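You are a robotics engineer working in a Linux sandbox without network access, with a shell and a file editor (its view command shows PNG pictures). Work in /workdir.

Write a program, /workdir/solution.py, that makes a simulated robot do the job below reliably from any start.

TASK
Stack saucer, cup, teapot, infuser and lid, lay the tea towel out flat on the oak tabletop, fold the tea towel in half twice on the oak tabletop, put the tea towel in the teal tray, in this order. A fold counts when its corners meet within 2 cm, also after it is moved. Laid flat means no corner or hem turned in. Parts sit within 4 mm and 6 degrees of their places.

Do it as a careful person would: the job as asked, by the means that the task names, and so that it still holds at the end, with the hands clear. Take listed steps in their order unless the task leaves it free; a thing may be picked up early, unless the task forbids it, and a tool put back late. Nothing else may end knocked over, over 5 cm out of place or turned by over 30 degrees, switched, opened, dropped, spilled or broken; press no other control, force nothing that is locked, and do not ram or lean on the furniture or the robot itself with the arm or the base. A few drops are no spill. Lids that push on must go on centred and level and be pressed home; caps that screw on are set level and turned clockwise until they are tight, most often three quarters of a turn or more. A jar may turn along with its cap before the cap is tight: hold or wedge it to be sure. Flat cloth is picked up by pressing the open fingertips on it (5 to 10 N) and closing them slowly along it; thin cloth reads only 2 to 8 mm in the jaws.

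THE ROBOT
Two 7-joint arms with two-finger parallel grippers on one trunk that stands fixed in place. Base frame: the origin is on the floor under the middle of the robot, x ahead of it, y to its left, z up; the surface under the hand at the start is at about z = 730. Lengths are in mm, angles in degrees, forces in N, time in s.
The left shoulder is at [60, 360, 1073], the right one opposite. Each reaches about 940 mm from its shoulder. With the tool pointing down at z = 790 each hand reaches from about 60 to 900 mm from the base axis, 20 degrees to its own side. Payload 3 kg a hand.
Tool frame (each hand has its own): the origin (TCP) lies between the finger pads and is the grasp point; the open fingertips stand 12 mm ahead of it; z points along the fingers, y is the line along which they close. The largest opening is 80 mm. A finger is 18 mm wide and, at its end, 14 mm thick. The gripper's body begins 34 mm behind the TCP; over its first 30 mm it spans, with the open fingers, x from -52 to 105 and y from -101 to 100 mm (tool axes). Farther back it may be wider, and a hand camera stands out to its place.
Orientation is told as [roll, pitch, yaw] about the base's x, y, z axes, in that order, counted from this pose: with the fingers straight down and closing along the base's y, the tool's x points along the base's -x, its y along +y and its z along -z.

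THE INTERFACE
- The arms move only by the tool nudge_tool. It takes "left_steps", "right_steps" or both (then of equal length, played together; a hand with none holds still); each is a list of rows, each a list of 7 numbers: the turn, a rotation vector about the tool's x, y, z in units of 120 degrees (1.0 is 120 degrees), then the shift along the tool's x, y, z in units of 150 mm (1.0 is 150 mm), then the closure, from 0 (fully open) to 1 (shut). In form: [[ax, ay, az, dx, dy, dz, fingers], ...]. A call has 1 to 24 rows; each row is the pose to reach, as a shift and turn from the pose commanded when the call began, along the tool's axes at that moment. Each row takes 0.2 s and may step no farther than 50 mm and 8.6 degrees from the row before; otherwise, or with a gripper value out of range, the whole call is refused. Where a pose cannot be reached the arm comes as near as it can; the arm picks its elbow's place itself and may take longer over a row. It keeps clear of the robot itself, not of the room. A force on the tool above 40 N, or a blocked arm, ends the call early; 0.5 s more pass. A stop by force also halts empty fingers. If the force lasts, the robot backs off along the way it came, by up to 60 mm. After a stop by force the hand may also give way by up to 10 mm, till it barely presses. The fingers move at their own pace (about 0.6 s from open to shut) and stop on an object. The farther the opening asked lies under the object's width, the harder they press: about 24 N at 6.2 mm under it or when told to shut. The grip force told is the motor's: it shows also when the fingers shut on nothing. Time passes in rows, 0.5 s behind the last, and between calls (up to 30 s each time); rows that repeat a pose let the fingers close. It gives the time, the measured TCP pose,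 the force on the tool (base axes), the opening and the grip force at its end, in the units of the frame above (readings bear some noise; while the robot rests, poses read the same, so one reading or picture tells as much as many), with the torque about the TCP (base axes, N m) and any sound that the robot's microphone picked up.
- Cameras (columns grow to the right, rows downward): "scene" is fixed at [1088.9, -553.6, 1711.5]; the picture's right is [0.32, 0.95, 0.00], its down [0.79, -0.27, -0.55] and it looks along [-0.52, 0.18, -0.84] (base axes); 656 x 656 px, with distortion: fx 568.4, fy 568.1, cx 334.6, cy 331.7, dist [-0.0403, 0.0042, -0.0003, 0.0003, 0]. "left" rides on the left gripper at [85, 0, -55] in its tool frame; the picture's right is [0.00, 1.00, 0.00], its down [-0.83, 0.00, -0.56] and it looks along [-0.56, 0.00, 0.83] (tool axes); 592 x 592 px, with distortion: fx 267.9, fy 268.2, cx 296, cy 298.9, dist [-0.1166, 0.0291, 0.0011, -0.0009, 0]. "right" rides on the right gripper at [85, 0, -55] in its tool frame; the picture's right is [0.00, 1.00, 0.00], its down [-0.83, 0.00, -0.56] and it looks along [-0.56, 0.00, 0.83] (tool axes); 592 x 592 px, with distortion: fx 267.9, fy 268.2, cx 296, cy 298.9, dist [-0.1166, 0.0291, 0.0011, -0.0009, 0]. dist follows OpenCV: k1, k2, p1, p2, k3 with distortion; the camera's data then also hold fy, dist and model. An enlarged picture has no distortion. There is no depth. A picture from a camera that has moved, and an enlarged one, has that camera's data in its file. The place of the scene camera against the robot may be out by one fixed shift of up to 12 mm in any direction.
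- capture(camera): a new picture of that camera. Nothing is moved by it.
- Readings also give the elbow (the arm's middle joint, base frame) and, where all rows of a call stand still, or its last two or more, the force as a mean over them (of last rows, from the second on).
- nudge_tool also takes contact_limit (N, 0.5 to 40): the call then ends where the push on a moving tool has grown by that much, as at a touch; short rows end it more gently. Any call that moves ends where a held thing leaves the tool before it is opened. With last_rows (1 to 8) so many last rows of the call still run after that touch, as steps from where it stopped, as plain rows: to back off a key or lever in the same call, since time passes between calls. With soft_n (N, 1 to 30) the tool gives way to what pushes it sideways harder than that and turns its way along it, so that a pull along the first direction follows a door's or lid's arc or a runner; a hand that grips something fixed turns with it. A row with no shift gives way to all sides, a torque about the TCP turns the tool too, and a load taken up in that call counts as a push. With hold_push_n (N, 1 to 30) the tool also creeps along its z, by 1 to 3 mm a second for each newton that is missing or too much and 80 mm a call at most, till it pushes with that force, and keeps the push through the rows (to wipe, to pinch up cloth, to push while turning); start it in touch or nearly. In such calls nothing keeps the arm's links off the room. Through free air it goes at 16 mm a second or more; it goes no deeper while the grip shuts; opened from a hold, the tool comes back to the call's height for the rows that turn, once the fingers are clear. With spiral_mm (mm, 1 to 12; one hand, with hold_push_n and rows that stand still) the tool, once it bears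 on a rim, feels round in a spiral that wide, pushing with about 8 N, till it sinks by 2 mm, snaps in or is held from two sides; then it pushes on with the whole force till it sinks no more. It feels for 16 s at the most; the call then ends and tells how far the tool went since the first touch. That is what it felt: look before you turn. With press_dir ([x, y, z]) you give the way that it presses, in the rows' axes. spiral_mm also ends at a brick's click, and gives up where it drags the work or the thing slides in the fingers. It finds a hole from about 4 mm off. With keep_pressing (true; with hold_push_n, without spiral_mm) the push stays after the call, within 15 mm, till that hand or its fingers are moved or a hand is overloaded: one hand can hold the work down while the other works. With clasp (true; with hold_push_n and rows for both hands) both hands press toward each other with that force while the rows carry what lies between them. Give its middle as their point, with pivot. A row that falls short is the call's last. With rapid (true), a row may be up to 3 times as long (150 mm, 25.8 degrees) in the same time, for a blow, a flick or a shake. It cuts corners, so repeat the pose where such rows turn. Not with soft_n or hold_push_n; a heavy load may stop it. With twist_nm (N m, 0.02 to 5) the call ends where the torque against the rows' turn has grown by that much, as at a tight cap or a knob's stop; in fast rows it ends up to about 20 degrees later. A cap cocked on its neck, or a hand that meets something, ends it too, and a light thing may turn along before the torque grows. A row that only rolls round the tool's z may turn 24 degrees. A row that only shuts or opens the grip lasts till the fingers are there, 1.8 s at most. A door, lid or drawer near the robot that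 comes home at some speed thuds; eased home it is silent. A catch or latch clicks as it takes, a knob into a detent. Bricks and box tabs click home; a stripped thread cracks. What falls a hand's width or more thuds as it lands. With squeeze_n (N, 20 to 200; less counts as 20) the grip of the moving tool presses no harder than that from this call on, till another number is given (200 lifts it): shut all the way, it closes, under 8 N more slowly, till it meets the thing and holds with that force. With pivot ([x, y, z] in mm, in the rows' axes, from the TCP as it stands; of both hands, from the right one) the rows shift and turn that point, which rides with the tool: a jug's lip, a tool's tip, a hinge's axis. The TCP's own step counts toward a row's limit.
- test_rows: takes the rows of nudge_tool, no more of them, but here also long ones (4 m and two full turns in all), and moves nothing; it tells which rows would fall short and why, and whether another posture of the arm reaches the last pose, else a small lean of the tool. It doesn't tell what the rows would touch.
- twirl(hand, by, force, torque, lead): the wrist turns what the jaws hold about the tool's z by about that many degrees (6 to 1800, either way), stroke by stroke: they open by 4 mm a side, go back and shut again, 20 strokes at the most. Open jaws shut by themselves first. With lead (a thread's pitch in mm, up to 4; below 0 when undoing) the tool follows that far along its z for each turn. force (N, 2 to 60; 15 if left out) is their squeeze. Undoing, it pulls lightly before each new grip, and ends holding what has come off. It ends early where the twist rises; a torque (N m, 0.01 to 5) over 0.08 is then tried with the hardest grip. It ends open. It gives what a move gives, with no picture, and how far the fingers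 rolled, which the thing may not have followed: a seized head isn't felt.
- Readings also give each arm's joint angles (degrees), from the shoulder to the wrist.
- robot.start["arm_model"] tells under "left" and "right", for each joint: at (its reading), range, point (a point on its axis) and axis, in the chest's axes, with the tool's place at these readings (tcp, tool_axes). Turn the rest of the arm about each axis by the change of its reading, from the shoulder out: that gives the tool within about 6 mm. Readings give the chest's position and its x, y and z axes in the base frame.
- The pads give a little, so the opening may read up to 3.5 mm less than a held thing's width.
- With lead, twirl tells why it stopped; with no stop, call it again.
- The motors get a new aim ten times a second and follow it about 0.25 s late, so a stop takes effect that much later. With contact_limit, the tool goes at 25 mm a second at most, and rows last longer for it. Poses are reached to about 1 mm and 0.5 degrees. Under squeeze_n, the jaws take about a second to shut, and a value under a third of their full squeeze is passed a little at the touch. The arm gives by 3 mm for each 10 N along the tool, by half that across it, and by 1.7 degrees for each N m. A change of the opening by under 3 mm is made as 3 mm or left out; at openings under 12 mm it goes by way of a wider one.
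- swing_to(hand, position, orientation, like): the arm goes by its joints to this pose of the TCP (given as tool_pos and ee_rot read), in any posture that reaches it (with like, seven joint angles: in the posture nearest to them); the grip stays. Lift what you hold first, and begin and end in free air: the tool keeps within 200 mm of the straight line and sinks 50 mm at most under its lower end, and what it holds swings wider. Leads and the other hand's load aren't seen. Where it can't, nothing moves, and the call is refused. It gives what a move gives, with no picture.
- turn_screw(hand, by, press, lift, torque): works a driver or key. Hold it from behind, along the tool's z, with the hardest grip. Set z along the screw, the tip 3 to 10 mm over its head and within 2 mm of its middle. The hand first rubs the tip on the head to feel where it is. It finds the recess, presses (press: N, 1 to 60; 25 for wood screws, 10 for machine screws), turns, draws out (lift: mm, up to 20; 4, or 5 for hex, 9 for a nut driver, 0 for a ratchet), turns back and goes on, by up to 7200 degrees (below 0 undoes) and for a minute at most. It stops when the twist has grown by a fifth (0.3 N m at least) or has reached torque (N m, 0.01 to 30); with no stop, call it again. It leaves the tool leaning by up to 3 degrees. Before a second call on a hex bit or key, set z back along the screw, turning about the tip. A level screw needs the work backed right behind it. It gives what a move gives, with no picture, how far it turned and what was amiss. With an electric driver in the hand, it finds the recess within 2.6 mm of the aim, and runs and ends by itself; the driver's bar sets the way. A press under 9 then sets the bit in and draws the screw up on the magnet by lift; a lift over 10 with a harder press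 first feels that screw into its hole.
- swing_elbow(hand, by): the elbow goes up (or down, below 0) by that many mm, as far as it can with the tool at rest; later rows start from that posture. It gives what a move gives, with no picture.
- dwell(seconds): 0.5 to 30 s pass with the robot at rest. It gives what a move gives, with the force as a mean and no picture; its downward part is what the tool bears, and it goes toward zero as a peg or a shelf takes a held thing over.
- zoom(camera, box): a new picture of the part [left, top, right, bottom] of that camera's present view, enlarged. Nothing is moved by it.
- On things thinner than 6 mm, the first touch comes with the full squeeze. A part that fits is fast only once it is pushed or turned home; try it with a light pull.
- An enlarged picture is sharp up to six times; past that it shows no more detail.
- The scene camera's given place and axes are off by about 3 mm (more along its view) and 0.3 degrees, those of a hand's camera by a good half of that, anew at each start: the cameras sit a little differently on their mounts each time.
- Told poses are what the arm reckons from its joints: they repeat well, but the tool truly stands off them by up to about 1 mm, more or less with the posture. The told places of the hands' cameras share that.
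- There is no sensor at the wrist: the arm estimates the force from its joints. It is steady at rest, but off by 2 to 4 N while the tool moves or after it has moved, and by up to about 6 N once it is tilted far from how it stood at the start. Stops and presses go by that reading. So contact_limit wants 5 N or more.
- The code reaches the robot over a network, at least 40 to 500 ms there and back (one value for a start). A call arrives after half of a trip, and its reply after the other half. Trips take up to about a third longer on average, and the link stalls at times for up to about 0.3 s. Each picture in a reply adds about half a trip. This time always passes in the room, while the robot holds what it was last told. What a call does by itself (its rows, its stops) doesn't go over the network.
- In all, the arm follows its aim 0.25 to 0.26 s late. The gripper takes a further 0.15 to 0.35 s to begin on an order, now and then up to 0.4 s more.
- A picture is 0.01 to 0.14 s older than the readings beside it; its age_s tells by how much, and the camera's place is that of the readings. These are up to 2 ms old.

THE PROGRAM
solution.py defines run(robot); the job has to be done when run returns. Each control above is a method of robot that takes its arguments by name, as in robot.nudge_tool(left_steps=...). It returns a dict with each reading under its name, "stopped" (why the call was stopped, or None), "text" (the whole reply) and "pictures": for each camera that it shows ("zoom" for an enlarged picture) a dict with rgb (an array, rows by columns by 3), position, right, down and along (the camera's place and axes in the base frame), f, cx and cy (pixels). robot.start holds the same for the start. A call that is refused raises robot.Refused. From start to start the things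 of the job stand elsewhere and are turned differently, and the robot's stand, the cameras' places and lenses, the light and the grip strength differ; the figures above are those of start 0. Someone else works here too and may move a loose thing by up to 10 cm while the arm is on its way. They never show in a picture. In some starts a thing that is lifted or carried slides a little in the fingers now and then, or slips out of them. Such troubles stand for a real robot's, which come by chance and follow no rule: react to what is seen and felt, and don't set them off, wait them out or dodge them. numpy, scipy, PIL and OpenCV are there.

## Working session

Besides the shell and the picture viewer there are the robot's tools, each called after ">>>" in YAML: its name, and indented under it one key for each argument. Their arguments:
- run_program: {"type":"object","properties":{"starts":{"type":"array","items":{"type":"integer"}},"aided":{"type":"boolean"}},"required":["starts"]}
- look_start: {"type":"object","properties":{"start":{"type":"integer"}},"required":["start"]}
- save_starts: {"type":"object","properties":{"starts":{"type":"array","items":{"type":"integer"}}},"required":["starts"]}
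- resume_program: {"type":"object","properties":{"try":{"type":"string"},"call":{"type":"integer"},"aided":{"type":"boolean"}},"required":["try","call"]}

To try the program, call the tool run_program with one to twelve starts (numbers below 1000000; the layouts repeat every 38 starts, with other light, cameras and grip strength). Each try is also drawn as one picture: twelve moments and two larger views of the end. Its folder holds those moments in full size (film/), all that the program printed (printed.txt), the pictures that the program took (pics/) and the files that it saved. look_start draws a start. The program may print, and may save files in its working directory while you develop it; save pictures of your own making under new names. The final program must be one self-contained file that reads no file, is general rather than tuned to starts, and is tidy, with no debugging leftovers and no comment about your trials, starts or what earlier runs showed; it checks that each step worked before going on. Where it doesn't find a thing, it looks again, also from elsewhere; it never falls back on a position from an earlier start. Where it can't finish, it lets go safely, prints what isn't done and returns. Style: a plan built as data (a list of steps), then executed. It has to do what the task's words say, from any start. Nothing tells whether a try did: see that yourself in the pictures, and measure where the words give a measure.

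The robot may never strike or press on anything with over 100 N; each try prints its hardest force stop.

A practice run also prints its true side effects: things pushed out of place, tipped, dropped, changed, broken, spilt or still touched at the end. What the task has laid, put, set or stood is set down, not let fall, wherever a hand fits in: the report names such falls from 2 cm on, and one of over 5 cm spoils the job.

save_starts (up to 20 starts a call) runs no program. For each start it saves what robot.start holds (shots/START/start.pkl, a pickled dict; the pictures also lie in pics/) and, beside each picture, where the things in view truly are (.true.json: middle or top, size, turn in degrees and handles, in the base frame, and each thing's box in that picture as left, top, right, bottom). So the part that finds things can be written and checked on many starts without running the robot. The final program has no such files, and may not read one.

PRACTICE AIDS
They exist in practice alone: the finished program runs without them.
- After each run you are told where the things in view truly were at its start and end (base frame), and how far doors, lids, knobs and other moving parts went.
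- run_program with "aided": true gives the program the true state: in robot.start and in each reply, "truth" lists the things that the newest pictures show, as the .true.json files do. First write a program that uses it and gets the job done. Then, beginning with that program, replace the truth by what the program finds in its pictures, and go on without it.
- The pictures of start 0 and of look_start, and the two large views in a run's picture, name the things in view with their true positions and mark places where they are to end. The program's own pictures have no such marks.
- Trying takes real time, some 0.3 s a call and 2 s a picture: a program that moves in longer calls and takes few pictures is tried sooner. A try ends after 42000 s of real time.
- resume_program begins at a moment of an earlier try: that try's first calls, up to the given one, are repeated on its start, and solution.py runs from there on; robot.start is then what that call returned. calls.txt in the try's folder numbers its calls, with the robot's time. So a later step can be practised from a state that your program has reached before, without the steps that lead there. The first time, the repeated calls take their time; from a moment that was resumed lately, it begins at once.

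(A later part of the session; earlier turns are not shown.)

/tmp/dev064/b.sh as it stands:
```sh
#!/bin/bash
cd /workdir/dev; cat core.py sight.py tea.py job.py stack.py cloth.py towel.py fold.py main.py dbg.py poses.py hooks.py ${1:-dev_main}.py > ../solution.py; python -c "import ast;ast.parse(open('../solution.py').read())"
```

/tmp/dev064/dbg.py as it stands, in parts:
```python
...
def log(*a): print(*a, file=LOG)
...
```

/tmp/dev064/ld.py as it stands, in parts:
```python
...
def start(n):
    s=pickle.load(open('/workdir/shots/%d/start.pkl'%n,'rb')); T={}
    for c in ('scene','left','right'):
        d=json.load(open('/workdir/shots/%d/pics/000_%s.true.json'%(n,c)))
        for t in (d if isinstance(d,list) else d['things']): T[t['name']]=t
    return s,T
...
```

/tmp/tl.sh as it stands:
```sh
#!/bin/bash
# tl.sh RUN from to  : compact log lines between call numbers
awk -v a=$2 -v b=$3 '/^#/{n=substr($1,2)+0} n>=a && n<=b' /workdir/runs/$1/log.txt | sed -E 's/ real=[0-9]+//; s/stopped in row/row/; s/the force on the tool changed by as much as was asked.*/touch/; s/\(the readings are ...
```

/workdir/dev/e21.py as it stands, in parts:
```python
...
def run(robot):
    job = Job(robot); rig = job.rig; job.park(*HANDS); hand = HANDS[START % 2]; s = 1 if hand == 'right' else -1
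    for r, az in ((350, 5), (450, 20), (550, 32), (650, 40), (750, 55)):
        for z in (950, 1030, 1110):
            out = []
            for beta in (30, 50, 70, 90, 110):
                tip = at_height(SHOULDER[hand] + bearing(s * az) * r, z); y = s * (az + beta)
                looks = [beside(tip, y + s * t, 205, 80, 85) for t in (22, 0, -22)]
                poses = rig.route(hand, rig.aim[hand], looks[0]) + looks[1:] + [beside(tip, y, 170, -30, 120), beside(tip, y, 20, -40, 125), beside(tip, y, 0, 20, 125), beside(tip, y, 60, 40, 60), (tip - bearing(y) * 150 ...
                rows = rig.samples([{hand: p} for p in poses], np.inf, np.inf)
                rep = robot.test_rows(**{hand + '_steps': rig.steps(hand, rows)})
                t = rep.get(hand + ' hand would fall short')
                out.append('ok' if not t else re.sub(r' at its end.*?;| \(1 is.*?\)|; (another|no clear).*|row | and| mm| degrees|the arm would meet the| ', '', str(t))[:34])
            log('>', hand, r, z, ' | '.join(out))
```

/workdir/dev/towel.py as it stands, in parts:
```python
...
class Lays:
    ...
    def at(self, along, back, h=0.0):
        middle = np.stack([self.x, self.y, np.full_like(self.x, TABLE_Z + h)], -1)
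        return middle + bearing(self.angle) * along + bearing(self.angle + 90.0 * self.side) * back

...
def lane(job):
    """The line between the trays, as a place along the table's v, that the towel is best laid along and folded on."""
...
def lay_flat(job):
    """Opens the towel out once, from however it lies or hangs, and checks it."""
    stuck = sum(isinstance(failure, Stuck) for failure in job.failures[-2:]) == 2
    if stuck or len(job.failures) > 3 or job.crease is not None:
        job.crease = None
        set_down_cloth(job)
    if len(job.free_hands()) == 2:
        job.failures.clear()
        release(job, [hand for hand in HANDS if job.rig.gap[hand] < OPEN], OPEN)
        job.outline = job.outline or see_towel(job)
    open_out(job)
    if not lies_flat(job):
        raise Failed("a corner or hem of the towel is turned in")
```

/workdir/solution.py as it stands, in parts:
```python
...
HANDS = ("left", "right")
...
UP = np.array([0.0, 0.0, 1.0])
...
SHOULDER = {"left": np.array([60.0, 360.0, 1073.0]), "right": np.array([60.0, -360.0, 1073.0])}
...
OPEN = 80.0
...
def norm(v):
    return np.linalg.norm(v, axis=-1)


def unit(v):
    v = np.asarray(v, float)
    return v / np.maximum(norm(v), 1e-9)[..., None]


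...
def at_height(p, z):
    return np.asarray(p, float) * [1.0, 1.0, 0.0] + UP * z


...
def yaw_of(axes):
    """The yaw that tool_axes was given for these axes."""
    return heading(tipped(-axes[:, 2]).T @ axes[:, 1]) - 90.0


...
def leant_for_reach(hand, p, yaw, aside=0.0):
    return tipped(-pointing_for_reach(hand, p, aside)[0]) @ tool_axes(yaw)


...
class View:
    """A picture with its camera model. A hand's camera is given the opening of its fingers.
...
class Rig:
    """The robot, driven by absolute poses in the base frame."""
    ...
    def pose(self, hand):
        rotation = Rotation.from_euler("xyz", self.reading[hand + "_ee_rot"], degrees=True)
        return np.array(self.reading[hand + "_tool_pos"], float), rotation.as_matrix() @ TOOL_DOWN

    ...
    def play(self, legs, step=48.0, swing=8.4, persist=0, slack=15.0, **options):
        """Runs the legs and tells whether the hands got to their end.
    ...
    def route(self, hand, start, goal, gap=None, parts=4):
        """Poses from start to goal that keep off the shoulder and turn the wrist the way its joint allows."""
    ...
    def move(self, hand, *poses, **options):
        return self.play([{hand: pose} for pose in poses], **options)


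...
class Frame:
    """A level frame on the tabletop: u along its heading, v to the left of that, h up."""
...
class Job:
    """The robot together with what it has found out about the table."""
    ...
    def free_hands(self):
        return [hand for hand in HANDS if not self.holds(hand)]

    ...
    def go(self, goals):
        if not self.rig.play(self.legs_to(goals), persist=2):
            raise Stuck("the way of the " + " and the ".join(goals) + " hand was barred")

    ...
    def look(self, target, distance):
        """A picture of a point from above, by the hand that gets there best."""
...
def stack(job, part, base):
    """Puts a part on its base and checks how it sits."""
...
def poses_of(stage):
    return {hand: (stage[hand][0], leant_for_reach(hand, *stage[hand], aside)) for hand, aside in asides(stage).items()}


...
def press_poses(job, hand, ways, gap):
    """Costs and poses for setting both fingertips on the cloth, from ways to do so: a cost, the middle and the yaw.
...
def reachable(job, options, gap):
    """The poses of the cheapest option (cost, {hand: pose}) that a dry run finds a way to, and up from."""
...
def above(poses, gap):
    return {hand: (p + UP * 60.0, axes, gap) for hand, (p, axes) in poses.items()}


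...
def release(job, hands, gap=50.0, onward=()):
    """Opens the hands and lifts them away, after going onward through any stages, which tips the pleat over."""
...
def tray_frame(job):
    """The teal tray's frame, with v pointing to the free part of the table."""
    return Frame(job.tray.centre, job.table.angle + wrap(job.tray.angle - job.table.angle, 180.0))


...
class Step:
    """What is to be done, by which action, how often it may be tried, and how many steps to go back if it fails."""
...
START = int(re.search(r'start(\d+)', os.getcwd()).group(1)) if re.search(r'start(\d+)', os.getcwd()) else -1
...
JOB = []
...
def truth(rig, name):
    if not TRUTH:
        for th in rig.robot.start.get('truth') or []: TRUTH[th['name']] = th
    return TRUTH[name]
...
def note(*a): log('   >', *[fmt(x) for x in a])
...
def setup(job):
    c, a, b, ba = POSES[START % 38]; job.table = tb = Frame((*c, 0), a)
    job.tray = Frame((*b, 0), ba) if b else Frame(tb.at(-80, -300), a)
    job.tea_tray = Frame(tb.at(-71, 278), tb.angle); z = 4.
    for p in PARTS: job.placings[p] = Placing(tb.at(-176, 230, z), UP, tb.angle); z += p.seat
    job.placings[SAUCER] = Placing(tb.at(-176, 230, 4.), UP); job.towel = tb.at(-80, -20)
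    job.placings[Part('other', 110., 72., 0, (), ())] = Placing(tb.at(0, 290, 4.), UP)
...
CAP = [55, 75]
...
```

```bash
cd /workdir/dev; python - <<'E'
s=open('towel.py').read()
a='''    if len(job.free_hands()) == 2:
        release(job, [hand for hand in HANDS if job.rig.gap[hand] < OPEN], OPEN)
'''
assert s.count(a)==1
s=s.replace(a,'''    if len(job.free_hands()) == 2:
        job.failures.clear()
        release(job, [hand for hand in HANDS if job.rig.gap[hand] < OPEN], OPEN)
''').replace('''        job.failures, job.crease = [], None
''','''        job.crease = None
''')
open('towel.py','w').write(s)
E
cat > e35.py <<'E'

# ---- kinematics only: the real arms with a pretend towel
import inspect as insp
RNG = np.random.default_rng(START); FAKE = {'state': 'heap'}
def frames(): return {f.function: f.frame.f_locals for f in insp.stack(0)}
def polygon():
    F, J = frames(), JOB[0]; TB = J.table
    def rect(fr, a, b): return fr.at(np.array([-a, a, a, -a]) / 2, np.array([-b, -b, b, b]) / 2)
    if 'take_next_corner' in F:
        f = F['take_next_corner']; tip = at_height(f['place'], 730) + np.r_[RNG.normal(0, 15, 2), 0]; p = at_height(f['held'], 730)
        return np.array([tip, p, tip + np.cross(UP, unit(p - tip)) * np.sign(np.cross(p - tip, TB.u)[2]) * 150])
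    if 'draw_onto_table' in F: return rect(Frame(TB.at(-120, lane(J)), TB.angle), 340, 270)
    if 'lies_flat' in F:
        v = lane(J)
        if RNG.random() < 0.25: return TB.at([-271, 65, 125, 125, -271], v + np.array([-136, -136, -76, 136, 136]))
        return rect(Frame(TB.at(-75, v + RNG.normal(0, 8)), TB.angle + RNG.normal(0, 2)), 397, 273)
    if 'fold_across' in F or 'bring_within_reach' in F: return rect(Frame(J.towel, J.crease), 199, 275)
    if 'fold_again' in F or 'board_tray' in F: return rect(Frame(J.towel, J.crease), 140, 198)
    if 'put_away' in F: return rect(tray_frame(J), 198, 140)
    return TB.at([-70, -105, -20, 80, -10], [30, -75, -40, 100, 70])
def pooled(views, images, points):
    poly = polygon()[:, :2].astype(np.float32); o = points[0, 0, :2]; A = np.linalg.inv(np.array([points[0, 1, :2] - o, points[1, 0, :2] - o]).T)
    m = np.zeros(points.shape[:2], np.uint8); cv2.fillPoly(m, [np.round((poly - o) @ A.T * 16).astype(np.int32)], 1, shift=4)
    return m.astype(np.float32), np.ones(m.shape)
def lowest_point(views, guess):
    F = frames(); top = JOB[0].rig.aim[F['take_lowest_corner']['holder']][0]
    L = 380 if F['take_short_edge']['count'] == 0 and RNG.random() < 0.6 else 450
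    return top + np.r_[RNG.normal(0, 25, 2), -L], True
def scene_width(job, frame): return 270.0 if RNG.random() > 0.25 else 200.0
def stretch(job, longest):
    rig = job.rig; span = rig.aim["left"][0] - rig.aim["right"][0]; outward = unit(span) * ((460. if longest > 400 else 250.) - norm(span)) / 2
    rig.play([poses_of({hand: (rig.aim[hand][0] + outward * side, yaw_of(rig.aim[hand][1])) for hand, side in zip(HANDS, (1, -1))})], step=20.0)
    return norm(rig.pose("left")[0] - rig.pose("right")[0])
def see_tray(job): job.look(job.tray.centre, 400.0)
def miss(*a): pass
def press(job, poses, gap, force, narrow=None):
    job.outline = None; job.go(above(poses, gap))
    job.rig.play([{hand: (p + UP * 2, None, narrow or gap) for hand, (p, _) in poses.items()}], step=20.)
    for hand, (p, _) in poses.items():
        if norm((p - SHOULDER[hand])[:2]) < 430: note('CLOSE', hand, norm((p - SHOULDER[hand])[:2]))
def slide_move(self, hand, *poses, **o):
    o.pop('hold_push_n', 0); o.pop('press_dir', 0); return self.play([{hand: pose} for pose in poses], **o)
_run = run
def run(robot):
    global PLAN, CAP
    view = View(robot.start['pictures']['left'], 80.)
    def prepare(job):
        setup(job); rig = job.rig
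        c = np.array(truth(rig, 'tea towel')['centre'], float)
        poses = reachable(job, press_poses(job, 'right', [(0., c, y) for y in (0., 60., 120.)], 70.), 70.); p, axes = poses['right']
        job.go(above(poses, 70.)); rig.move('right', (p + UP * 8,), (None, None, 0.), (), step=15.)
        q = job.table.at(215., -150., 60.); rig.move('right', (p + UP * 260,), *rig.route('right', (p + UP * 260, axes), (q + UP * 200, leant_for_reach('right', q, yaw_of(axes)))), (q,), persist=4)
        release(job, ['right'], OPEN); note('moved', 'towel')
        Rig.capture = lambda self, camera: view; Job.capture = lambda self, camera: view; Rig.move = slide_move
        _w = Rig.width; Rig.width = lambda self, hand: max(_w(self, hand), 3.5)
    PLAN = [Step('prepare', prepare, 1)] + [Step('nothing', lambda job: None, 1)] * 5 + PLAN[6:]; CAP = [11, 11]
    _run(robot)
E
cd /workdir; bash dev/b.sh e35; python -c "exec(open('/workdir/solution.py').read().split('# ---- kinematics only')[0]); print('ok')"
```

```text
ok
```

>>> run_program:
  starts: [0,4,32,43,8]
  aided: true

```text
start 0: the program ran to its end; ended at 286 s after 369 calls; force stops 0; side effects: none; picture: runs/067_start0/film.png
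truly, at the start (base frame, mm): blue-rimmed saucer middle [385.0, -170.0, 741.0], turned -90.0 degrees; wide teacup middle [520.0, -170.0, 759.0], turned 90.0 degrees; little teapot middle [608.0, -93.0, 770.0], turned -90.0 degrees; tea infuser middle [455.0, -47.0, 758.0], turned -90.0 degrees; teapot lid middle [368.0, -47.0, 748.0], turned -90.0 degrees; tea towel middle [549.0, -422.0, 750.0], its own corners [[488.0, -400.0, 737.0], [448.0, -464.0, 731.0], [528.0, -448.0, 758.0], [670.0, -305.0, 731.0]], 26% lying open; oak tabletop top [561.0, -400.0, 730.0], turned -90.0 degrees; basket top [493.0, -701.0, 734.0], turned -92.0 degrees; wooden tea tray middle [490.0, -122.0, 737.0], turned -90.0 degrees; pepper mill middle [950.0, 110.0, 960.0], turned 0.0 degrees; coffee mill middle [990.0, -130.0, 982.0], turned 0.0 degrees; coffee mill drawer middle [990.0, -157.0, 944.0], slid to -0.0 (shut 0.0, open 70.0); teal tray middle [493.0, -701.0, 747.0], turned -92.0 degrees; coffee mill crank middle [1048.0, -130.0, 1088.0], turned to -0.0 degrees (shut 0.0, open 360.0)
truly, at the end (base frame, mm): blue-rimmed saucer middle [385.0, -170.0, 741.0], turned -90.0 degrees; wide teacup middle [521.0, -169.0, 759.0], turned 88.0 degrees; little teapot middle [608.0, -93.0, 770.0], turned -90.0 degrees; tea infuser middle [455.0, -47.0, 758.0], turned -90.0 degrees; teapot lid middle [368.0, -47.0, 748.0], turned -90.0 degrees; tea towel middle [774.0, -543.0, 751.0], its own corners [[766.0, -541.0, 731.0], [684.0, -635.0, 762.0], [730.0, -561.0, 793.0], [780.0, -496.0, 733.0]], 21% lying open; oak tabletop top [561.0, -400.0, 730.0], turned -90.0 degrees; basket top [493.0, -701.0, 734.0], turned -92.0 degrees; teal tray middle [493.0, -701.0, 747.0], turned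 -92.0 degrees; wooden tea tray middle [490.0, -122.0, 737.0], turned -90.0 degrees; lock cover middle [780.0, -578.0, 623.0], turned -90.0 degrees; cover board middle [740.0, -638.0, 607.0], turned -90.0 degrees
truly, parts that move: coffee mill drawer slides from 0 (shut) to 70 (open) mm: -0 at the start, -0 to -0 on the way, -0 at the end; coffee mill crank turns from 0 (shut) to 360 (open) degrees: -0 at the start, -0 to -0 on the way, -0 at the end
While leaving: the way of the right hand was barred
Not done: lay the tea towel out flat
Not done: fold the tea towel in half
Not done: fold the tea towel in half again
Not done: put the tea towel in the teal tray

start 4: the program ran to its end; ended at 657 s after 337 calls; force stops 0; side effects: none; picture: runs/067_start4/film.png
truly, at the start (base frame, mm): blue-rimmed saucer middle [435.0, -170.0, 741.0], turned -90.0 degrees; wide teacup middle [570.0, -170.0, 759.0], turned 90.0 degrees; little teapot middle [658.0, -93.0, 770.0], turned -90.0 degrees; tea infuser middle [505.0, -47.0, 758.0], turned -90.0 degrees; teapot lid middle [418.0, -47.0, 748.0], turned -90.0 degrees; tea towel middle [592.0, -403.0, 752.0], its own corners [[519.0, -380.0, 735.0], [491.0, -449.0, 731.0], [581.0, -465.0, 762.0], [677.0, -289.0, 731.0]], 21% lying open; oak tabletop top [611.0, -400.0, 730.0], turned -90.0 degrees; basket top [490.0, -695.0, 734.0], turned -95.0 degrees; teal tray middle [490.0, -695.0, 747.0], turned -95.0 degrees; wooden tea tray middle [540.0, -122.0, 737.0], turned -90.0 degrees
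truly, at the end (base frame, mm): blue-rimmed saucer middle [435.0, -170.0, 741.0], turned -90.0 degrees; wide teacup middle [570.0, -170.0, 759.0], turned 90.0 degrees; little teapot middle [658.0, -93.0, 770.0], turned -90.0 degrees; tea infuser middle [505.0, -47.0, 758.0], turned -90.0 degrees; teapot lid middle [418.0, -47.0, 748.0], turned -90.0 degrees; tea towel middle [836.0, -555.0, 754.0], its own corners [[763.0, -562.0, 731.0], [790.0, -574.0, 731.0], [810.0, -578.0, 770.0], [919.0, -545.0, 723.0]], 17% lying open; oak tabletop top [611.0, -400.0, 730.0], turned -90.0 degrees; basket top [490.0, -695.0, 734.0], turned -95.0 degrees; teal tray middle [490.0, -695.0, 747.0], turned -95.0 degrees
truly, parts that move: coffee mill drawer slides from 0 (shut) to 70 (open) mm: -0 at the start, -0 to -0 on the way, -0 at the end
Not done: fold the tea towel in half
Not done: fold the tea towel in half again
Not done: put the tea towel in the teal tray

start 32: the program ran to its end; ended at 907 s after 465 calls; force stops 0; side effects: none; picture: runs/067_start32/film.png
truly, at the start (base frame, mm): blue-rimmed saucer middle [324.0, -133.0, 741.0], turned -86.0 degrees; wide teacup middle [459.0, -124.0, 759.0], turned 94.0 degrees; little teapot middle [544.0, 5.0, 771.0], turned 4.0 degrees; tea infuser middle [385.0, -6.0, 758.0], turned -86.0 degrees; teapot lid middle [299.0, -12.0, 748.0], turned -86.0 degrees; tea towel middle [474.0, -356.0, 747.0], its own corners [[418.0, -343.0, 735.0], [388.0, -444.0, 738.0], [404.0, -369.0, 766.0], [535.0, -228.0, 731.0]], 30% lying open; oak tabletop top [511.0, -350.0, 730.0], turned -90.0 degrees; basket top [416.0, -652.0, 734.0], turned -86.0 degrees; wooden tea tray middle [426.0,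 -78.0, 737.0], turned -86.0 degrees; teal tray middle [416.0, -652.0, 747.0], turned -86.0 degrees
truly, at the end (base frame, mm): blue-rimmed saucer middle [324.0, -133.0, 741.0], turned -86.0 degrees; wide teacup middle [459.0, -124.0, 759.0], turned 94.0 degrees; little teapot middle [544.0, 5.0, 771.0], turned 4.0 degrees; tea infuser middle [385.0, -6.0, 758.0], turned -86.0 degrees; teapot lid middle [299.0, -12.0, 748.0], turned -86.0 degrees; tea towel middle [752.0, -512.0, 745.0], its own corners [[763.0, -506.0, 731.0], [718.0, -531.0, 734.0], [686.0, -409.0, 731.0], [753.0, -511.0, 732.0]], 22% lying open; oak tabletop top [511.0, -350.0, 730.0], turned -90.0 degrees; basket top [417.0, -652.0, 734.0], turned -86.0 degrees; teal tray middle [417.0, -652.0, 747.0], turned -86.0 degrees
truly, parts that move: coffee mill drawer slides from 0 (shut) to 70 (open) mm: -0 at the start, -0 to -0 on the way, -0 at the end; coffee mill crank turns from 0 (shut) to 360 (open) degrees: -0 at the start, -0 to -0 on the way, -0 at the end
Not done: fold the tea towel in half
Not done: fold the tea towel in half again
Not done: put the tea towel in the teal tray

start 43: the program ran to its end; ended at 847 s after 429 calls; force stops 0; side effects: none; picture: runs/067_start43/film.png
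truly, at the start (base frame, mm): blue-rimmed saucer middle [435.0, -170.0, 741.0], turned -90.0 degrees; wide teacup middle [570.0, -170.0, 759.0], turned 90.0 degrees; little teapot middle [658.0, -93.0, 770.0], turned -90.0 degrees; tea infuser middle [505.0, -47.0, 758.0], turned -90.0 degrees; teapot lid middle [418.0, -47.0, 748.0], turned -90.0 degrees; tea towel middle [579.0, -414.0, 753.0], its own corners [[542.0, -364.0, 732.0], [471.0, -417.0, 731.0], [526.0, -453.0, 768.0], [708.0, -379.0, 749.0]], 22% lying open; oak tabletop top [611.0, -400.0, 730.0], turned -90.0 degrees; basket top [543.0, -700.0, 734.0], turned -89.0 degrees; wooden tea tray middle [540.0, -122.0, 737.0], turned -90.0 degrees; teal tray middle [543.0, -700.0, 747.0], turned -89.0 degrees
truly, at the end (base frame, mm): blue-rimmed saucer middle [435.0, -170.0, 741.0], turned -90.0 degrees; wide teacup middle [570.0, -170.0, 759.0], turned 90.0 degrees; little teapot middle [658.0, -93.0, 770.0], turned -90.0 degrees; tea infuser middle [505.0, -47.0, 758.0], turned -90.0 degrees; teapot lid middle [418.0, -47.0, 748.0], turned -90.0 degrees; tea towel middle [846.0, -556.0, 741.0], its own corners [[798.0, -524.0, 731.0], [774.0, -552.0, 731.0], [825.0, -563.0, 770.0], [881.0, -547.0, 628.0]], 19% lying open; oak tabletop top [611.0, -400.0, 730.0], turned -90.0 degrees; basket top [543.0, -700.0, 734.0], turned -89.0 degrees; teal tray middle [543.0, -700.0, 747.0], turned -89.0 degrees
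truly, parts that move: coffee mill drawer slides from 0 (shut) to 70 (open) mm: -0 at the start, -0 to -0 on the way, -0 at the end; coffee mill crank turns from 0 (shut) to 360 (open) degrees: -0 at the start, -0 to -0 on the way, -0 at the end
Not done: fold the tea towel in half
Not done: fold the tea towel in half again
Not done: put the tea towel in the teal tray

start 8: the program ran to its end; ended at 662 s after 580 calls; force stops 2, the hardest at 148 N; side effects: none; picture: runs/067_start8/film.png
truly, at the start (base frame, mm): blue-rimmed saucer middle [381.0, -177.0, 741.0], turned -89.0 degrees; wide teacup middle [516.0, -175.0, 759.0], turned 91.0 degrees; little teapot middle [602.0, -97.0, 770.0], turned -89.0 degrees; tea infuser middle [449.0, -53.0, 758.0], turned -89.0 degrees; teapot lid middle [362.0, -54.0, 748.0], turned -89.0 degrees; tea towel middle [504.0, -381.0, 749.0], its own corners [[431.0, -366.0, 731.0], [418.0, -447.0, 739.0], [505.0, -446.0, 765.0], [608.0, -248.0, 731.0]], 26% lying open; oak tabletop top [561.0, -400.0, 730.0], turned -90.0 degrees; basket top [475.0, -712.0, 734.0], turned -90.0 degrees; wooden tea tray middle [485.0, -127.0, 737.0], turned -89.0 degrees; pepper mill middle [950.0, 110.0, 960.0], turned 0.0 degrees; coffee mill middle [990.0, -130.0, 982.0], turned 0.0 degrees; coffee mill drawer middle [990.0, -157.0, 944.0], slid to -0.0 (shut 0.0, open 70.0); teal tray middle [475.0, -712.0, 747.0], turned -90.0 degrees
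truly, at the end (base frame, mm): blue-rimmed saucer middle [381.0, -177.0, 741.0], turned -89.0 degrees; wide teacup middle [516.0, -175.0, 759.0], turned 91.0 degrees; little teapot middle [602.0, -97.0, 770.0], turned -89.0 degrees; tea infuser middle [449.0, -53.0, 758.0], turned -89.0 degrees; tea towel middle [789.0, -554.0, 752.0], its own corners [[721.0, -517.0, 733.0], [718.0, -591.0, 731.0], [773.0, -594.0, 764.0], [852.0, -528.0, 676.0]], 17% lying open; oak tabletop top [561.0, -400.0, 730.0], turned -90.0 degrees; basket top [475.0, -712.0, 734.0], turned -90.0 degrees; wooden tea tray middle [485.0, -127.0, 737.0], turned -89.0 degrees; teal tray middle [475.0, -712.0, 747.0], turned -90.0 degrees; lock cover middle [780.0, -578.0, 623.0], turned -90.0 degrees; cover board middle [740.0, -638.0, 607.0], turned -90.0 degrees; lever board middle [740.0, -162.0, 604.0], turned -90.0 degrees; folded orange t-shirt middle [655.0, -682.0, 479.0], turned -89.0 degrees; folded yellow t-shirt middle [665.0, -678.0, 458.0], turned -91.0 degrees; linen board middle [660.0, -678.0, 444.0], turned -90.0 degrees
truly, parts that move: coffee mill drawer slides from 0 (shut) to 70 (open) mm: -0 at the start, -0 to -0 on the way, -0 at the end
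While leaving: the way of the left hand was barred
While leaving: the way of the left hand was barred
Not done: lay the tea towel out flat
Not done: fold the tea towel in half
Not done: fold the tea towel in half again
Not done: put the tea towel in the teal tray
```

```bash
cd /workdir; cat > /tmp/fl.sh <<'E'
#!/bin/bash
# fl.sh RUNNO : failures and finishes per start
for d in /workdir/runs/$1_start*; do echo "== ${d##*start}"; awk '/^#/{n=substr($1,2)+0} /FAILED|> DONE|Traceback|Error|CLOSE|passed its limit/{print n, $0}' $d/log.txt | sed -E 's/   > (FAILED )?//; s/lay the tea towel out flat/FLAT/; s/fold the tea towel in half/FOLD/; s/put the tea towel in the teal tray/TRAY/; s/#[0-9]+ nudge_tool (.).*limit at ([0-9]+) N.*/SPIKE \1 \2/; s/the towel/tw/; s/\.[0-9]+$//' | cut -c1-80 | paste -sd'|' ; done
E
chmod +x /tmp/fl.sh; /tmp/fl.sh 067
```

```text
== 0
90 CLOSE right 359|143 FOLD again row 1 steps farther than a row can; nothing moved 215|143 Traceback (most recent call last):|157 FLAT no hand gets to where it could look from 219|169 FLAT no hand gets to where it could look from 219|181 FLAT no hand gets to where it could look from 219|193 FLAT no hand gets to where it could look from 219|205 FLAT no hand gets to where it could look from 219|217 FLAT no hand gets to where it could look from 219|229 FLAT no hand gets to where it could look from 219|241 FLAT no hand gets to where it could look from 219|253 FLAT no hand gets to where it could look from 219|265 FLAT no hand gets to where it could look from 219|277 FLAT no hand gets to where it could look from 219|289 FLAT no hand gets to where it could look from 219|301 FLAT no hand gets to where it could look from 219|313 FLAT no hand gets to where it could look from 219|325 FLAT no hand gets to where it could look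 from 219
== 32
53 CLOSE right 413|84 CLOSE right 409|101 CLOSE right 373|124 FOLD again row 1 steps farther than a row can; nothing moved 250|124 Traceback (most recent call last):|210 FLAT no way was found to spread tw 414|237 CLOSE right 429|240 FLAT no way was found to spread tw 473|325 CLOSE right 403|342 CLOSE right 373|378 CLOSE right 429|387 CLOSE right 364|400 DONE 778
== 4
67 FOLD the hands do not get to tw 126|72 CLOSE right 350|97 FOLD the hands do not get to tw 189|128 CLOSE right 428|159 FOLD the hands do not get to tw 310|163 CLOSE right 370|173 FLAT tw did not open on the table 344|216 CLOSE right 429|241 FOLD the hands do not get to tw 469|305 FOLD the hands do not get to tw 592|309 CLOSE right 361
== 43
72 FOLD the hands do not get to tw 143|76 CLOSE right 374|101 FOLD the hands do not get to tw 202|171 FOLD the hands do not get to tw 338|176 CLOSE right 348|186 FLAT tw did not open on the table 374|255 FOLD the hands do not get to tw 507|325 FLAT a corner or hem of tw is turned in 641|329 CLOSE right 364|354 FOLD the hands do not get to tw 699
== 8
80 FLAT a corner or hem of tw is turned in 149|84 CLOSE right 337|111 FLAT a corner or hem of tw is turned in 209|174 FLAT no way was found to spread tw 303|177 SPIKE R 78|177 FLAT no place was found to hang tw 308|254 FLAT no way was found to spread tw 402|267 SPIKE R 148|267 FLAT no place was found to hang tw 409|331 FLAT row 1 steps farther than a row can; nothing moved 502|331 Traceback (most recent call last):|360 FLAT no way was found to hang tw by its diagonal 531|433 FLAT no way was found to spread tw 632|451 FLAT the way of the left hand was barred 640|467 FLAT the way of the left hand was barred 643|483 FLAT the way of the left hand was barred 645|499 FLAT the way of the left hand was barred 648|515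 FLAT the way of the left hand was barred 650|531 FLAT the way of the left hand was barred 653|547 FLAT the way of the left hand was barred 656
```

```bash
cd /workdir; t(){ echo "== $1"; /tmp/tl.sh 067_start$1 $2 $3 420 | grep -v -E "^>(TRUE|convey|look|gathered|STEP)" | sed -E 's/stops so far.*//; s/TRUE\[.*//; s/the arm would //g; s/hand would fall short//; s/; (another posture|no clear posture).*//; s/hand out of reach,approached as far as the arm can/SHORT/' | cut -c1-${4:-230}; }; t 8 243 267 250; t 0 138 145; grep -A12 Traceback runs/067_start8/log.txt | grep -E "line [0-9]+" | sed -E 's/.*line/line/' | head -8 | paste -sd' '
```

```text
== 8
#243 test_rows   left : row 12 (row 12: meet the other arm; short by 10.0 mm and 0.0 degrees
>choose spread the towel 30.24 24.69 ((l [-330.0,57.0,40.0] -175) (r [-330.0,-177.0,40.0] 51))
#244 test_rows   left : row 12 (row 12: meet the other arm; short by 19.0 mm and 0.0 degrees
>choose spread the towel 34.49 17.99 ((l [-318.0,69.0,40.0] -175) (r [-318.0,-165.0,40.0] 51))
#245 test_rows   left : row 12 (row 12: meet the other arm; short by 7.0 mm and 0.0 degrees
>choose spread the towel 36.03 34.37 ((l [-318.0,57.0,40.0] -175) (r [-318.0,-177.0,40.0] 111))
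#246 test_rows   left : row 1,2,3,4,5,10 (row 1: meet the other arm; short by 37.0 mm and 7.0 degrees
>choose spread the towel 37.22 14.80 ((l [-318.0,81.0,40.0] -175) (r [-318.0,-153.0,40.0] 81))
#247 test_rows   left : row 1,2,3,4,5,10 (row 1: meet the other arm; short by 37.0 mm and 7.0 degrees
>choose spread the towel 39.80 17.99 ((l [-330.0,69.0,40.0] -175) (r [-330.0,-165.0,40.0] 141))
#248 test_rows   left : row 1,2,3,4,5,10,11,12 (row 1: meet the other arm; short by 37.0 mm and 7.0 degrees
>choose spread the towel 44.26 17.99 ((l [-342.0,81.0,40.0] -175) (r [-342.0,-153.0,40.0] 51))
#249 test_rows   right : row 12 (row 12: meet the other arm; short by 19.0 mm and 0.0 degrees
>choose spread the towel 50.91 17.99 ((l [-318.0,69.0,40.0] -175) (r [-318.0,-165.0,40.0] 141))
#250 test_rows   left : row 2 (row 2: meet the other arm; short by 13.0 mm and 0.0 degrees
>choose spread the towel 60.05 33.63 ((l [-330.0,57.0,40.0] -145) (r [-330.0,-177.0,40.0] 111))
#251 test_rows   left : row 11 (row 11: meet the other arm; short by 11.0 mm and 0.0 degrees
>choose spread the towel 74.69 24.59 ((l [-330.0,81.0,40.0] -145) (r [-330.0,-153.0,40.0] 111))
#252 test_rows   right : row 11 (row 11: meet the other arm; short by 17.0 mm and 1.0 degrees
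>choose spread the towel 90.24 23.38 ((l [-294.0,69.0,40.0] 124) (r [-294.0,-165.0,40.0] 81))
#253 test_rows   left : row 1,2,3,4,5,11 (row 1: meet the other arm; short by 37.0 mm and 7.0 degrees
>choose spread the towel 122.46 19.00 ((l [-306.0,81.0,40.0] -115) (r [-306.0,-153.0,40.0] 111))
#254 test_rows   left : row 1,2,3,4,5,10 (row 1: meet the other arm; short by 37.0 mm and 7.0 degrees
>FAILED lay the tea towel out flat no way was found to spread the towel 402.40
#255 swing_elbow   right SHORT: row 1 
>choose hand the towel over 40.17 61.59 ((l [-222.0,177.0,630.0] -125) (r [-137.0,-57.0,630.0] 101))
#256 test_rows   left : row 1,2,3,4,5 (row 1: meet the other arm; short by 39.0 mm and 7.0 degrees
>choose hand the towel over 40.27 61.59 ((l [-182.0,177.0,630.0] -125) (r [-97.0,-57.0,630.0] 101))
#257 test_rows   left : row 1,2,3,4,5 (row 1: meet the other arm; short by 39.0 mm and 7.0 degrees
>choose hand the towel over 40.39 61.59 ((l [-222.0,217.0,630.0] -125) (r [-137.0,-17.0,630.0] 101))
#258 test_rows   left : row 1,2,3,4,5 (row 1: meet the other arm; short by 39.0 mm and 7.0 degrees
>choose hand the towel over 40.40 61.59 ((l [-222.0,137.0,630.0] -125) (r [-137.0,-97.0,630.0] 101))
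>choose hand the towel over 40.58 61.59 ((l [-182.0,137.0,630.0] -125) (r [-97.0,-97.0,630.0] 101))
>choose hand the towel over 40.71 61.59 ((l [-142.0,217.0,630.0] -125) (r [-57.0,-17.0,630.0] 101))
#259 test_rows   left : row 1,2,3,4,5 (row 1: meet the other arm; short by 39.0 mm and 7.0 degrees
>choose hand the towel over 40.86 61.59 ((l [-140.0,225.0,630.0] -145) (r [-140.0,-25.0,630.0] 81))
#260 test_rows   left : row 1,2,3,4 (row 1: meet the other arm; short by 39.0 mm and 7.0 degrees
>choose hand the towel over 41.13 61.59 ((l [-100.0,225.0,630.0] -145) (r [-100.0,-25.0,630.0] 81))
#261 test_rows   left : row 1,2,3,4 (row 1: meet the other arm; short by 39.0 mm and 7.0 degrees
>choose hand the towel over 41.38 61.59 ((l [-180.0,104.0,630.0] -145) (r [-180.0,-145.0,630.0] 81))
#262 test_rows   left : row 1,2,3,4 (row 1: meet the other arm; short by 39.0 mm and 7.0 degrees
>choose hand the towel over 41.72 61.59 ((l [-97.0,217.0,630.0] -165) (r [-182.0,-17.0,630.0] 61))
#263 test_rows   left : row 1,2,3,4 (row 1: meet the other arm; short by 39.0 mm and 7.0 degrees
>choose hand the towel over 42.19 61.59 ((l [-180.0,155.0,630.0] -105) (r [-19.0,-35.0,630.0] 91))
>choose hand the towel over 42.62 61.59 ((l [-20.0,225.0,630.0] -145) (r [-20.0,-25.0,630.0] 81))
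#264 test_rows   left : row 1,2,3,4,5,6 (row 1: meet the other arm; short by 39.0 mm and 7.0 degrees
>choose hand the towel over 43.02 61.59 ((l [-140.0,115.0,630.0] -105) (r [20.0,-75.0,630.0] 91))
>choose hand the towel over 43.92 61.59 ((l [-140.0,104.0,630.0] -145) (r [-140.0,-145.0,630.0] 111))
#265 test_rows   left : row 1,2,3,4 (row 1: meet the other arm; short by 39.0 mm and 7.0 degrees
#266 R[1] [514.7,-429.0,754.0] [-0.2,-9.9,151.8] F[-0.65,-1.84,-2.6] w80.0/0 t=408.3  
#267 R[3] [587.8,-453.0,741.9] [-0.1,-4.0,152.1] F[-1.7,1.6,2.2] w79.8/0 t=409.5 STOP row 3 (right hand): the force on the tool passed its limit at 148 N 
>FAILED lay the tea towel out flat no place was found to hang the towel 409.50
== 0
#138 test_rows   right : row 1 (row 1: joint 5,6 at its end (1 is at the shoulder); short by 128.0 mm and 0.0 degrees
#139 test_rows   right : row 1 (row 1: joint 5,6 at its end (1 is at the shoulder); short by 175.0 mm and 0.0 degrees
#140 test_rows   right : row 1 (row 1: joint 5,6 at its end (1 is at the shoulder); short by 120.0 mm and 1.0 degrees
#141 test_rows   right : row 1 (row 1: joint 5,6 at its end (1 is at the shoulder); short by 181.0 mm and 1.0 degrees
#142 test_rows   right : row 1 (row 1: joint 5,6 at its end (1 is at the shoulder); short by 118.0 mm and 7.0 degrees
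#143 R[9] [433.1,-436.2,850.4] [0.4,-0.3,-31.0] F[-0.8,0.5,-0.7] w80.0/0 t=215.1  right SHORT: row 1 (row 1: joint 5,6 at its end (1 is at the shoulder); short by 25.0 mm and 1.0 degrees)
>FAILED fold the tea towel in half again row 1 steps farther than a row can; nothing moved 215.10
Traceback (most recent call last):
  File "solution.py",line 2394,in run
    step.action(job)
    ~~~~~~~~~~~^^^^^
  File "solution.py",line 2307,in fold_again
    bring_within_reach(job,*job.outline.box(job.crease))
    ~~~~~~~~~~~~~~~~~~^^^^^^^^^^^^^^^^^^^^^^^^^^^^^^^^^^^
  File "solution.py",line 2215,in bring_within_reach
    move_folded(job,frame,goal)
    ~~~~~~~~~~~^^^^^^^^^^^^^^^^^^
  File "solution.py",line 2177,in move_folded
    job.outline = see_towel(job,closely=True); miss(job,'slid')
                  ~~~~~~~~~^^^^^^^^^^^^^^^^^^^
  File "solution.py",line 1274,in see_towel
    hand = job.hover(place,360.0)
  File "solution.py",line 872,in hover
    return self.go_to_best(options)
           ~~~~~~~~~~~~~~~^^^^^^^^^
  File "solution.py",line 809,in go_to_best
    self.park(other(hand))
    ~~~~~~~~~^^^^^^^^^^^^^
  File "solution.py",line 830,in park
    self.rig.play(self.legs_to(goals),persist=3)
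    ~~~~~~~~~~~~~^^^^^^^^^^^^^^^^^^^^^^^^^^^^^^^^
  File "solution.py",line 331,in play
    reply = self.call("nudge_tool",**{hand + "_steps": self.steps(hand,part) for hand in part[0]},**options)
  File "solution.py",line 2422,in _logged
    rep = _call(self,control,**kw); NCALL[0] += 1
  File "solution.py",line 248,in call
    reply = getattr(self.robot,control)(**arguments)
Refused: row 1 steps farther than a row can; nothing moved

#145 L[12] [285.2,628.5,1091.4] [0.0,-0.1,50.1] F[0.2,-0.3,0.4] w79.6/0 t=219.6 
line 2394, in run line 2114, in lay_flat line 2088, in open_out line 2062, in take_short_edge line 1882, in lay_crown
```

```bash
cd /workdir; t(){ echo "== $1"; /tmp/tl.sh 067_start$1 $2 $3 420 | grep -v -E "^>(TRUE|convey|look|gathered|STEP)" | sed -E 's/stops so far.*//; s/TRUE\[.*//; s/the arm would //g; s/hand would fall short//; s/; (another posture|no clear posture).*//; s/hand out of reach,approached as far as the arm can/SHORT/' | cut -c1-${4:-230}; }; t 4 65 67; t 43 70 72; t 32 120 124;  t 8 326 331
```

```text
== 4
#66 R[9] [532.8,-428.6,1090.4] [0.0,-0.4,-15.0] F[-1.7,-1.1,-1.9] w79.4/0 t=123.1 
#67 R[11] [533.2,-428.9,1090.5] [0.1,0.2,165.1] F[-0.6,-0.6,-0.7] w79.4/0 t=126.0 
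>flat [-75.0,-26.6,0.0] -3.14 [398.1,274.2] [2.3,2.3,1.7,1.6] 1.09 [2.0,2.0,2.0,2.0] 
>ends ([-81.4,-142.5,0.0] [-68.5,89.3,0.0]) 
>FAILED fold the tea towel in half the hands do not get to the towel 126.00
>reach 0 63.45 ((l [-236.3,107.3] -253.81 0.08) (r [-251.2,-141.8] 86.19 10.00))
== 43
#71 R[9] [533.0,-429.2,1090.2] [-0.1,-0.3,-15.0] F[-0.6,0.1,-0.5] w80.1/0 t=140.6 
#72 R[11] [533.2,-428.8,1090.3] [-0.2,0.0,165.0] F[0.0,-0.3,-0.4] w80.1/0 t=143.4 
>flat [-75.0,-34.2,0.0] 2.51 [397.9,274.0] [2.3,2.2,1.6,1.7] 1.00 [2.2,2.0,1.9,1.9] 
>ends ([-70.1,-150.0,0.0] [-79.9,81.7,0.0]) 
>FAILED fold the tea towel in half the hands do not get to the towel 143.40
>reach 0 49.76 ((l [-248.2,83.3] -86.32 0.08) (r [-237.5,-165.8] -267.59 10.00))
== 32
#120 L[4] [454.8,-299.1,757.3] [0.0,-10.2,-60.1] F[-0.33,-0.3,-0.15] w0.0/29 R[4] [533.5,-437.0,757.5] [0.2,-10.2,120.0] F[0.65,-0.76,-0.01] w0.0/30 t=243.0 
>pinch 1.50 ((3.50 29.40) (3.50 29.80)) 
#121 L[5] [454.4,-297.6,884.2] [-0.1,-7.0,-60.0] F[-0.9,1.3,-0.4] w0.0/29 R[5] [533.8,-438.2,884.2] [-0.2,-6.9,120.0] F[-0.1,-1.6,-0.4] w0.0/29 t=244.7 
#122 L[20] [474.6,-262.9,841.7] [0.0,-6.8,-30.1] F[0.2,1.9,-0.4] w0.0/29 R[20] [605.7,-357.9,838.2] [-0.1,-6.6,149.8] F[1.4,-0.9,0.7] w0.0/30 t=248.3  left SHORT: row 14 (row 14: meet the other arm; short by 17.0 mm and 0.0 degree
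#123 L[6] [461.0,-284.6,831.4] [0.0,-6.7,-30.2] F[-1.5,0.7,-0.8] w0.0/30 R[6] [594.1,-379.6,825.5] [0.0,-6.7,149.8] F[0.0,-1.1,0.5] w0.0/29 t=249.4  left SHORT: row 1 (row 1: meet the other arm; short by 18.0 mm and 0.0 degrees)
#124 L[5] [452.0,-300.9,823.4] [0.0,-6.7,-30.1] F[-1.4,0.6,-1.4] w0.0/30 R[5] [580.0,-402.3,814.5] [0.0,-6.6,150.3] F[1.0,-1.4,0.7] w0.0/29 t=250.4  left SHORT: row 1 (row 1: meet the other arm; short by 24.0 mm and 0.0 degrees)
>FAILED fold the tea towel in half again row 1 steps farther than a row can; nothing moved 250.40
Traceback (most recent call last):
  File "solution.py",line 2394,in run
    step.action(job)
    ~~~~~~~~~~~^^^^^
  File "solution.py",line 2308,in fold_again
    fold(job,job.crease,SECOND_FOLD,partial(boarding_cost,job))
    ~~~~^^^^^^^^^^^^^^^^^^^^^^^^^^^^^^^^^^^^^^^^^^^^^^^^^^^^^^^^^^^
  File "solution.py",line 2280,in fold
    lay_fold(job,lay,way.path,way.pull)
    ~~~~~~~~^^^^^^^^^^^^^^^^^^^^^^^^^^^^^^
  File "solution.py",line 2249,in lay_fold
    convey(job,stages,step=28.0); miss(job,'down',lay.onward())
    ~~~~~~^^^^^^^^^^^^^^^^^^^^^^^^
  File "solution.py",line 1480,in convey
    arrived = job.rig.play(legs_through(job,stages),step=step,persist=4,slack=28.0)
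  File "solution.py",line 331,in play
    reply = self.call("nudge_tool",**{hand + "_steps": self.steps(hand,part) for hand in part[0]},**options)
  File "solution.py",line 2422,in _logged
    rep = _call(self,control,**kw); NCALL[0] += 1
  File "solution.py",line 248,in call
    reply = getattr(self.robot,control)(**arguments)
Refused: row 1 steps farther than a row can; nothing moved

== 8
#326 R[5] [476.2,-255.1,1101.2] [-179.8,-55.0,-94.0] F[-7.97,-4.71,-1.03] w0.0/21 t=488.9  
>air 0.00 3.50 l:c0@871 r:c0@513 sides[74,64,135,143] 
#327 L[15] [491.3,-71.7,1200.9] [-0.1,-0.2,-93.9] F[0.6,-1.0,-0.1] w0.0/20 R[15] [465.2,-443.0,1201.1] [-0.2,-0.2,86.2] F[-1.5,0.6,-0.2] w0.0/20 t=492.7  
>level l:c0@685 r:c0@538 sides[74,64,135,143]
>crown cost (77.59 1416.72) (left right) 1.0
>choose hang the towel by its  79.84 15.00 ((l [-238.0,37.0,62.0] -74) (r [-121.0,-397.0,62.0] 105))
#329 L[13] [579.7,-342.6,1005.0] [12.7,-29.4,-78.5] F[-0.4,0.2,-0.1] w0.0/21 R[13] [669.7,-687.3,1004.4] [0.0,-0.1,104.8] F[-0.6,2.7,-1.1] w0.0/20 t=496.9  
#330 L[3] [566.0,-291.7,1005.5] [6.5,-14.9,-75.6] F[-0.2,-1.5,1.3] w0.0/20 R[3] [683.5,-737.9,1004.9] [-0.1,-0.2,104.8] F[0.4,1.0,1.3] w0.0/20 t=498.1  
>crown l:c0@386 r:c2@294 sides[74,64,135,143] left 1.0
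#331 L[15] [362.9,-350.1,821.7] [-0.1,-0.1,-75.2] F[1.1,-0.4,1.0] w0.0/20 R[15] [457.8,-793.4,805.7] [-0.1,0.0,104.7] F[-0.4,-0.2,1.1] w0.0/20 t=502.5  left SHORT: row 14 (row 14: meet the other arm; short by 25.0 mm and 0.0 degre
>FAILED lay the tea towel out flat row 1 steps farther than a row can; nothing moved 502.50
Traceback (most recent call last):
  File "solution.py",line 2394,in run
    step.action(job)
    ~~~~~~~~~~~^^^^^
  File "solution.py",line 2114,in lay_flat
    open_out(job)
    ~~~~~~~~^^^^^
  File "solution.py",line 2088,in open_out
    keeper = take_short_edge(job)
  File "solution.py",line 2062,in take_short_edge
    take_next_corner(job,keeper,lay_crown(job,keeper,lays,costs))
                                  ~~~~~~~~~^^^^^^^^^^^^^^^^^^^^^^^^^^
  File "solution.py",line 1882,in lay_crown
    convey(job,lay.stages(span,CROWN),step=30.0)
    ~~~~~~^^^^^^^^^^^^^^^^^^^^^^^^^^^^^^^^^^^^^^^^^
  File "solution.py",line 1480,in convey
    arrived = job.rig.play(legs_through(job,stages),step=step,persist=4,slack=28.0)
  File "solution.py",line 331,in play
    reply = self.call("nudge_tool",**{hand + "_steps": self.steps(hand,part) for hand in part[0]},**options)
  File "solution.py",line 2422,in _logged
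    rep = _call(self,control,**kw); NCALL[0] += 1
  File "solution.py",line 248,in call
    reply = getattr(self.robot,control)(**arguments)
Refused: row 1 steps farther than a row can; nothing moved

>choose hand the towel over 39.63 51.00 ((l [-180.0,104.0,630.0] -87) (r [-180.0,-145.0,630.0] 92))
```

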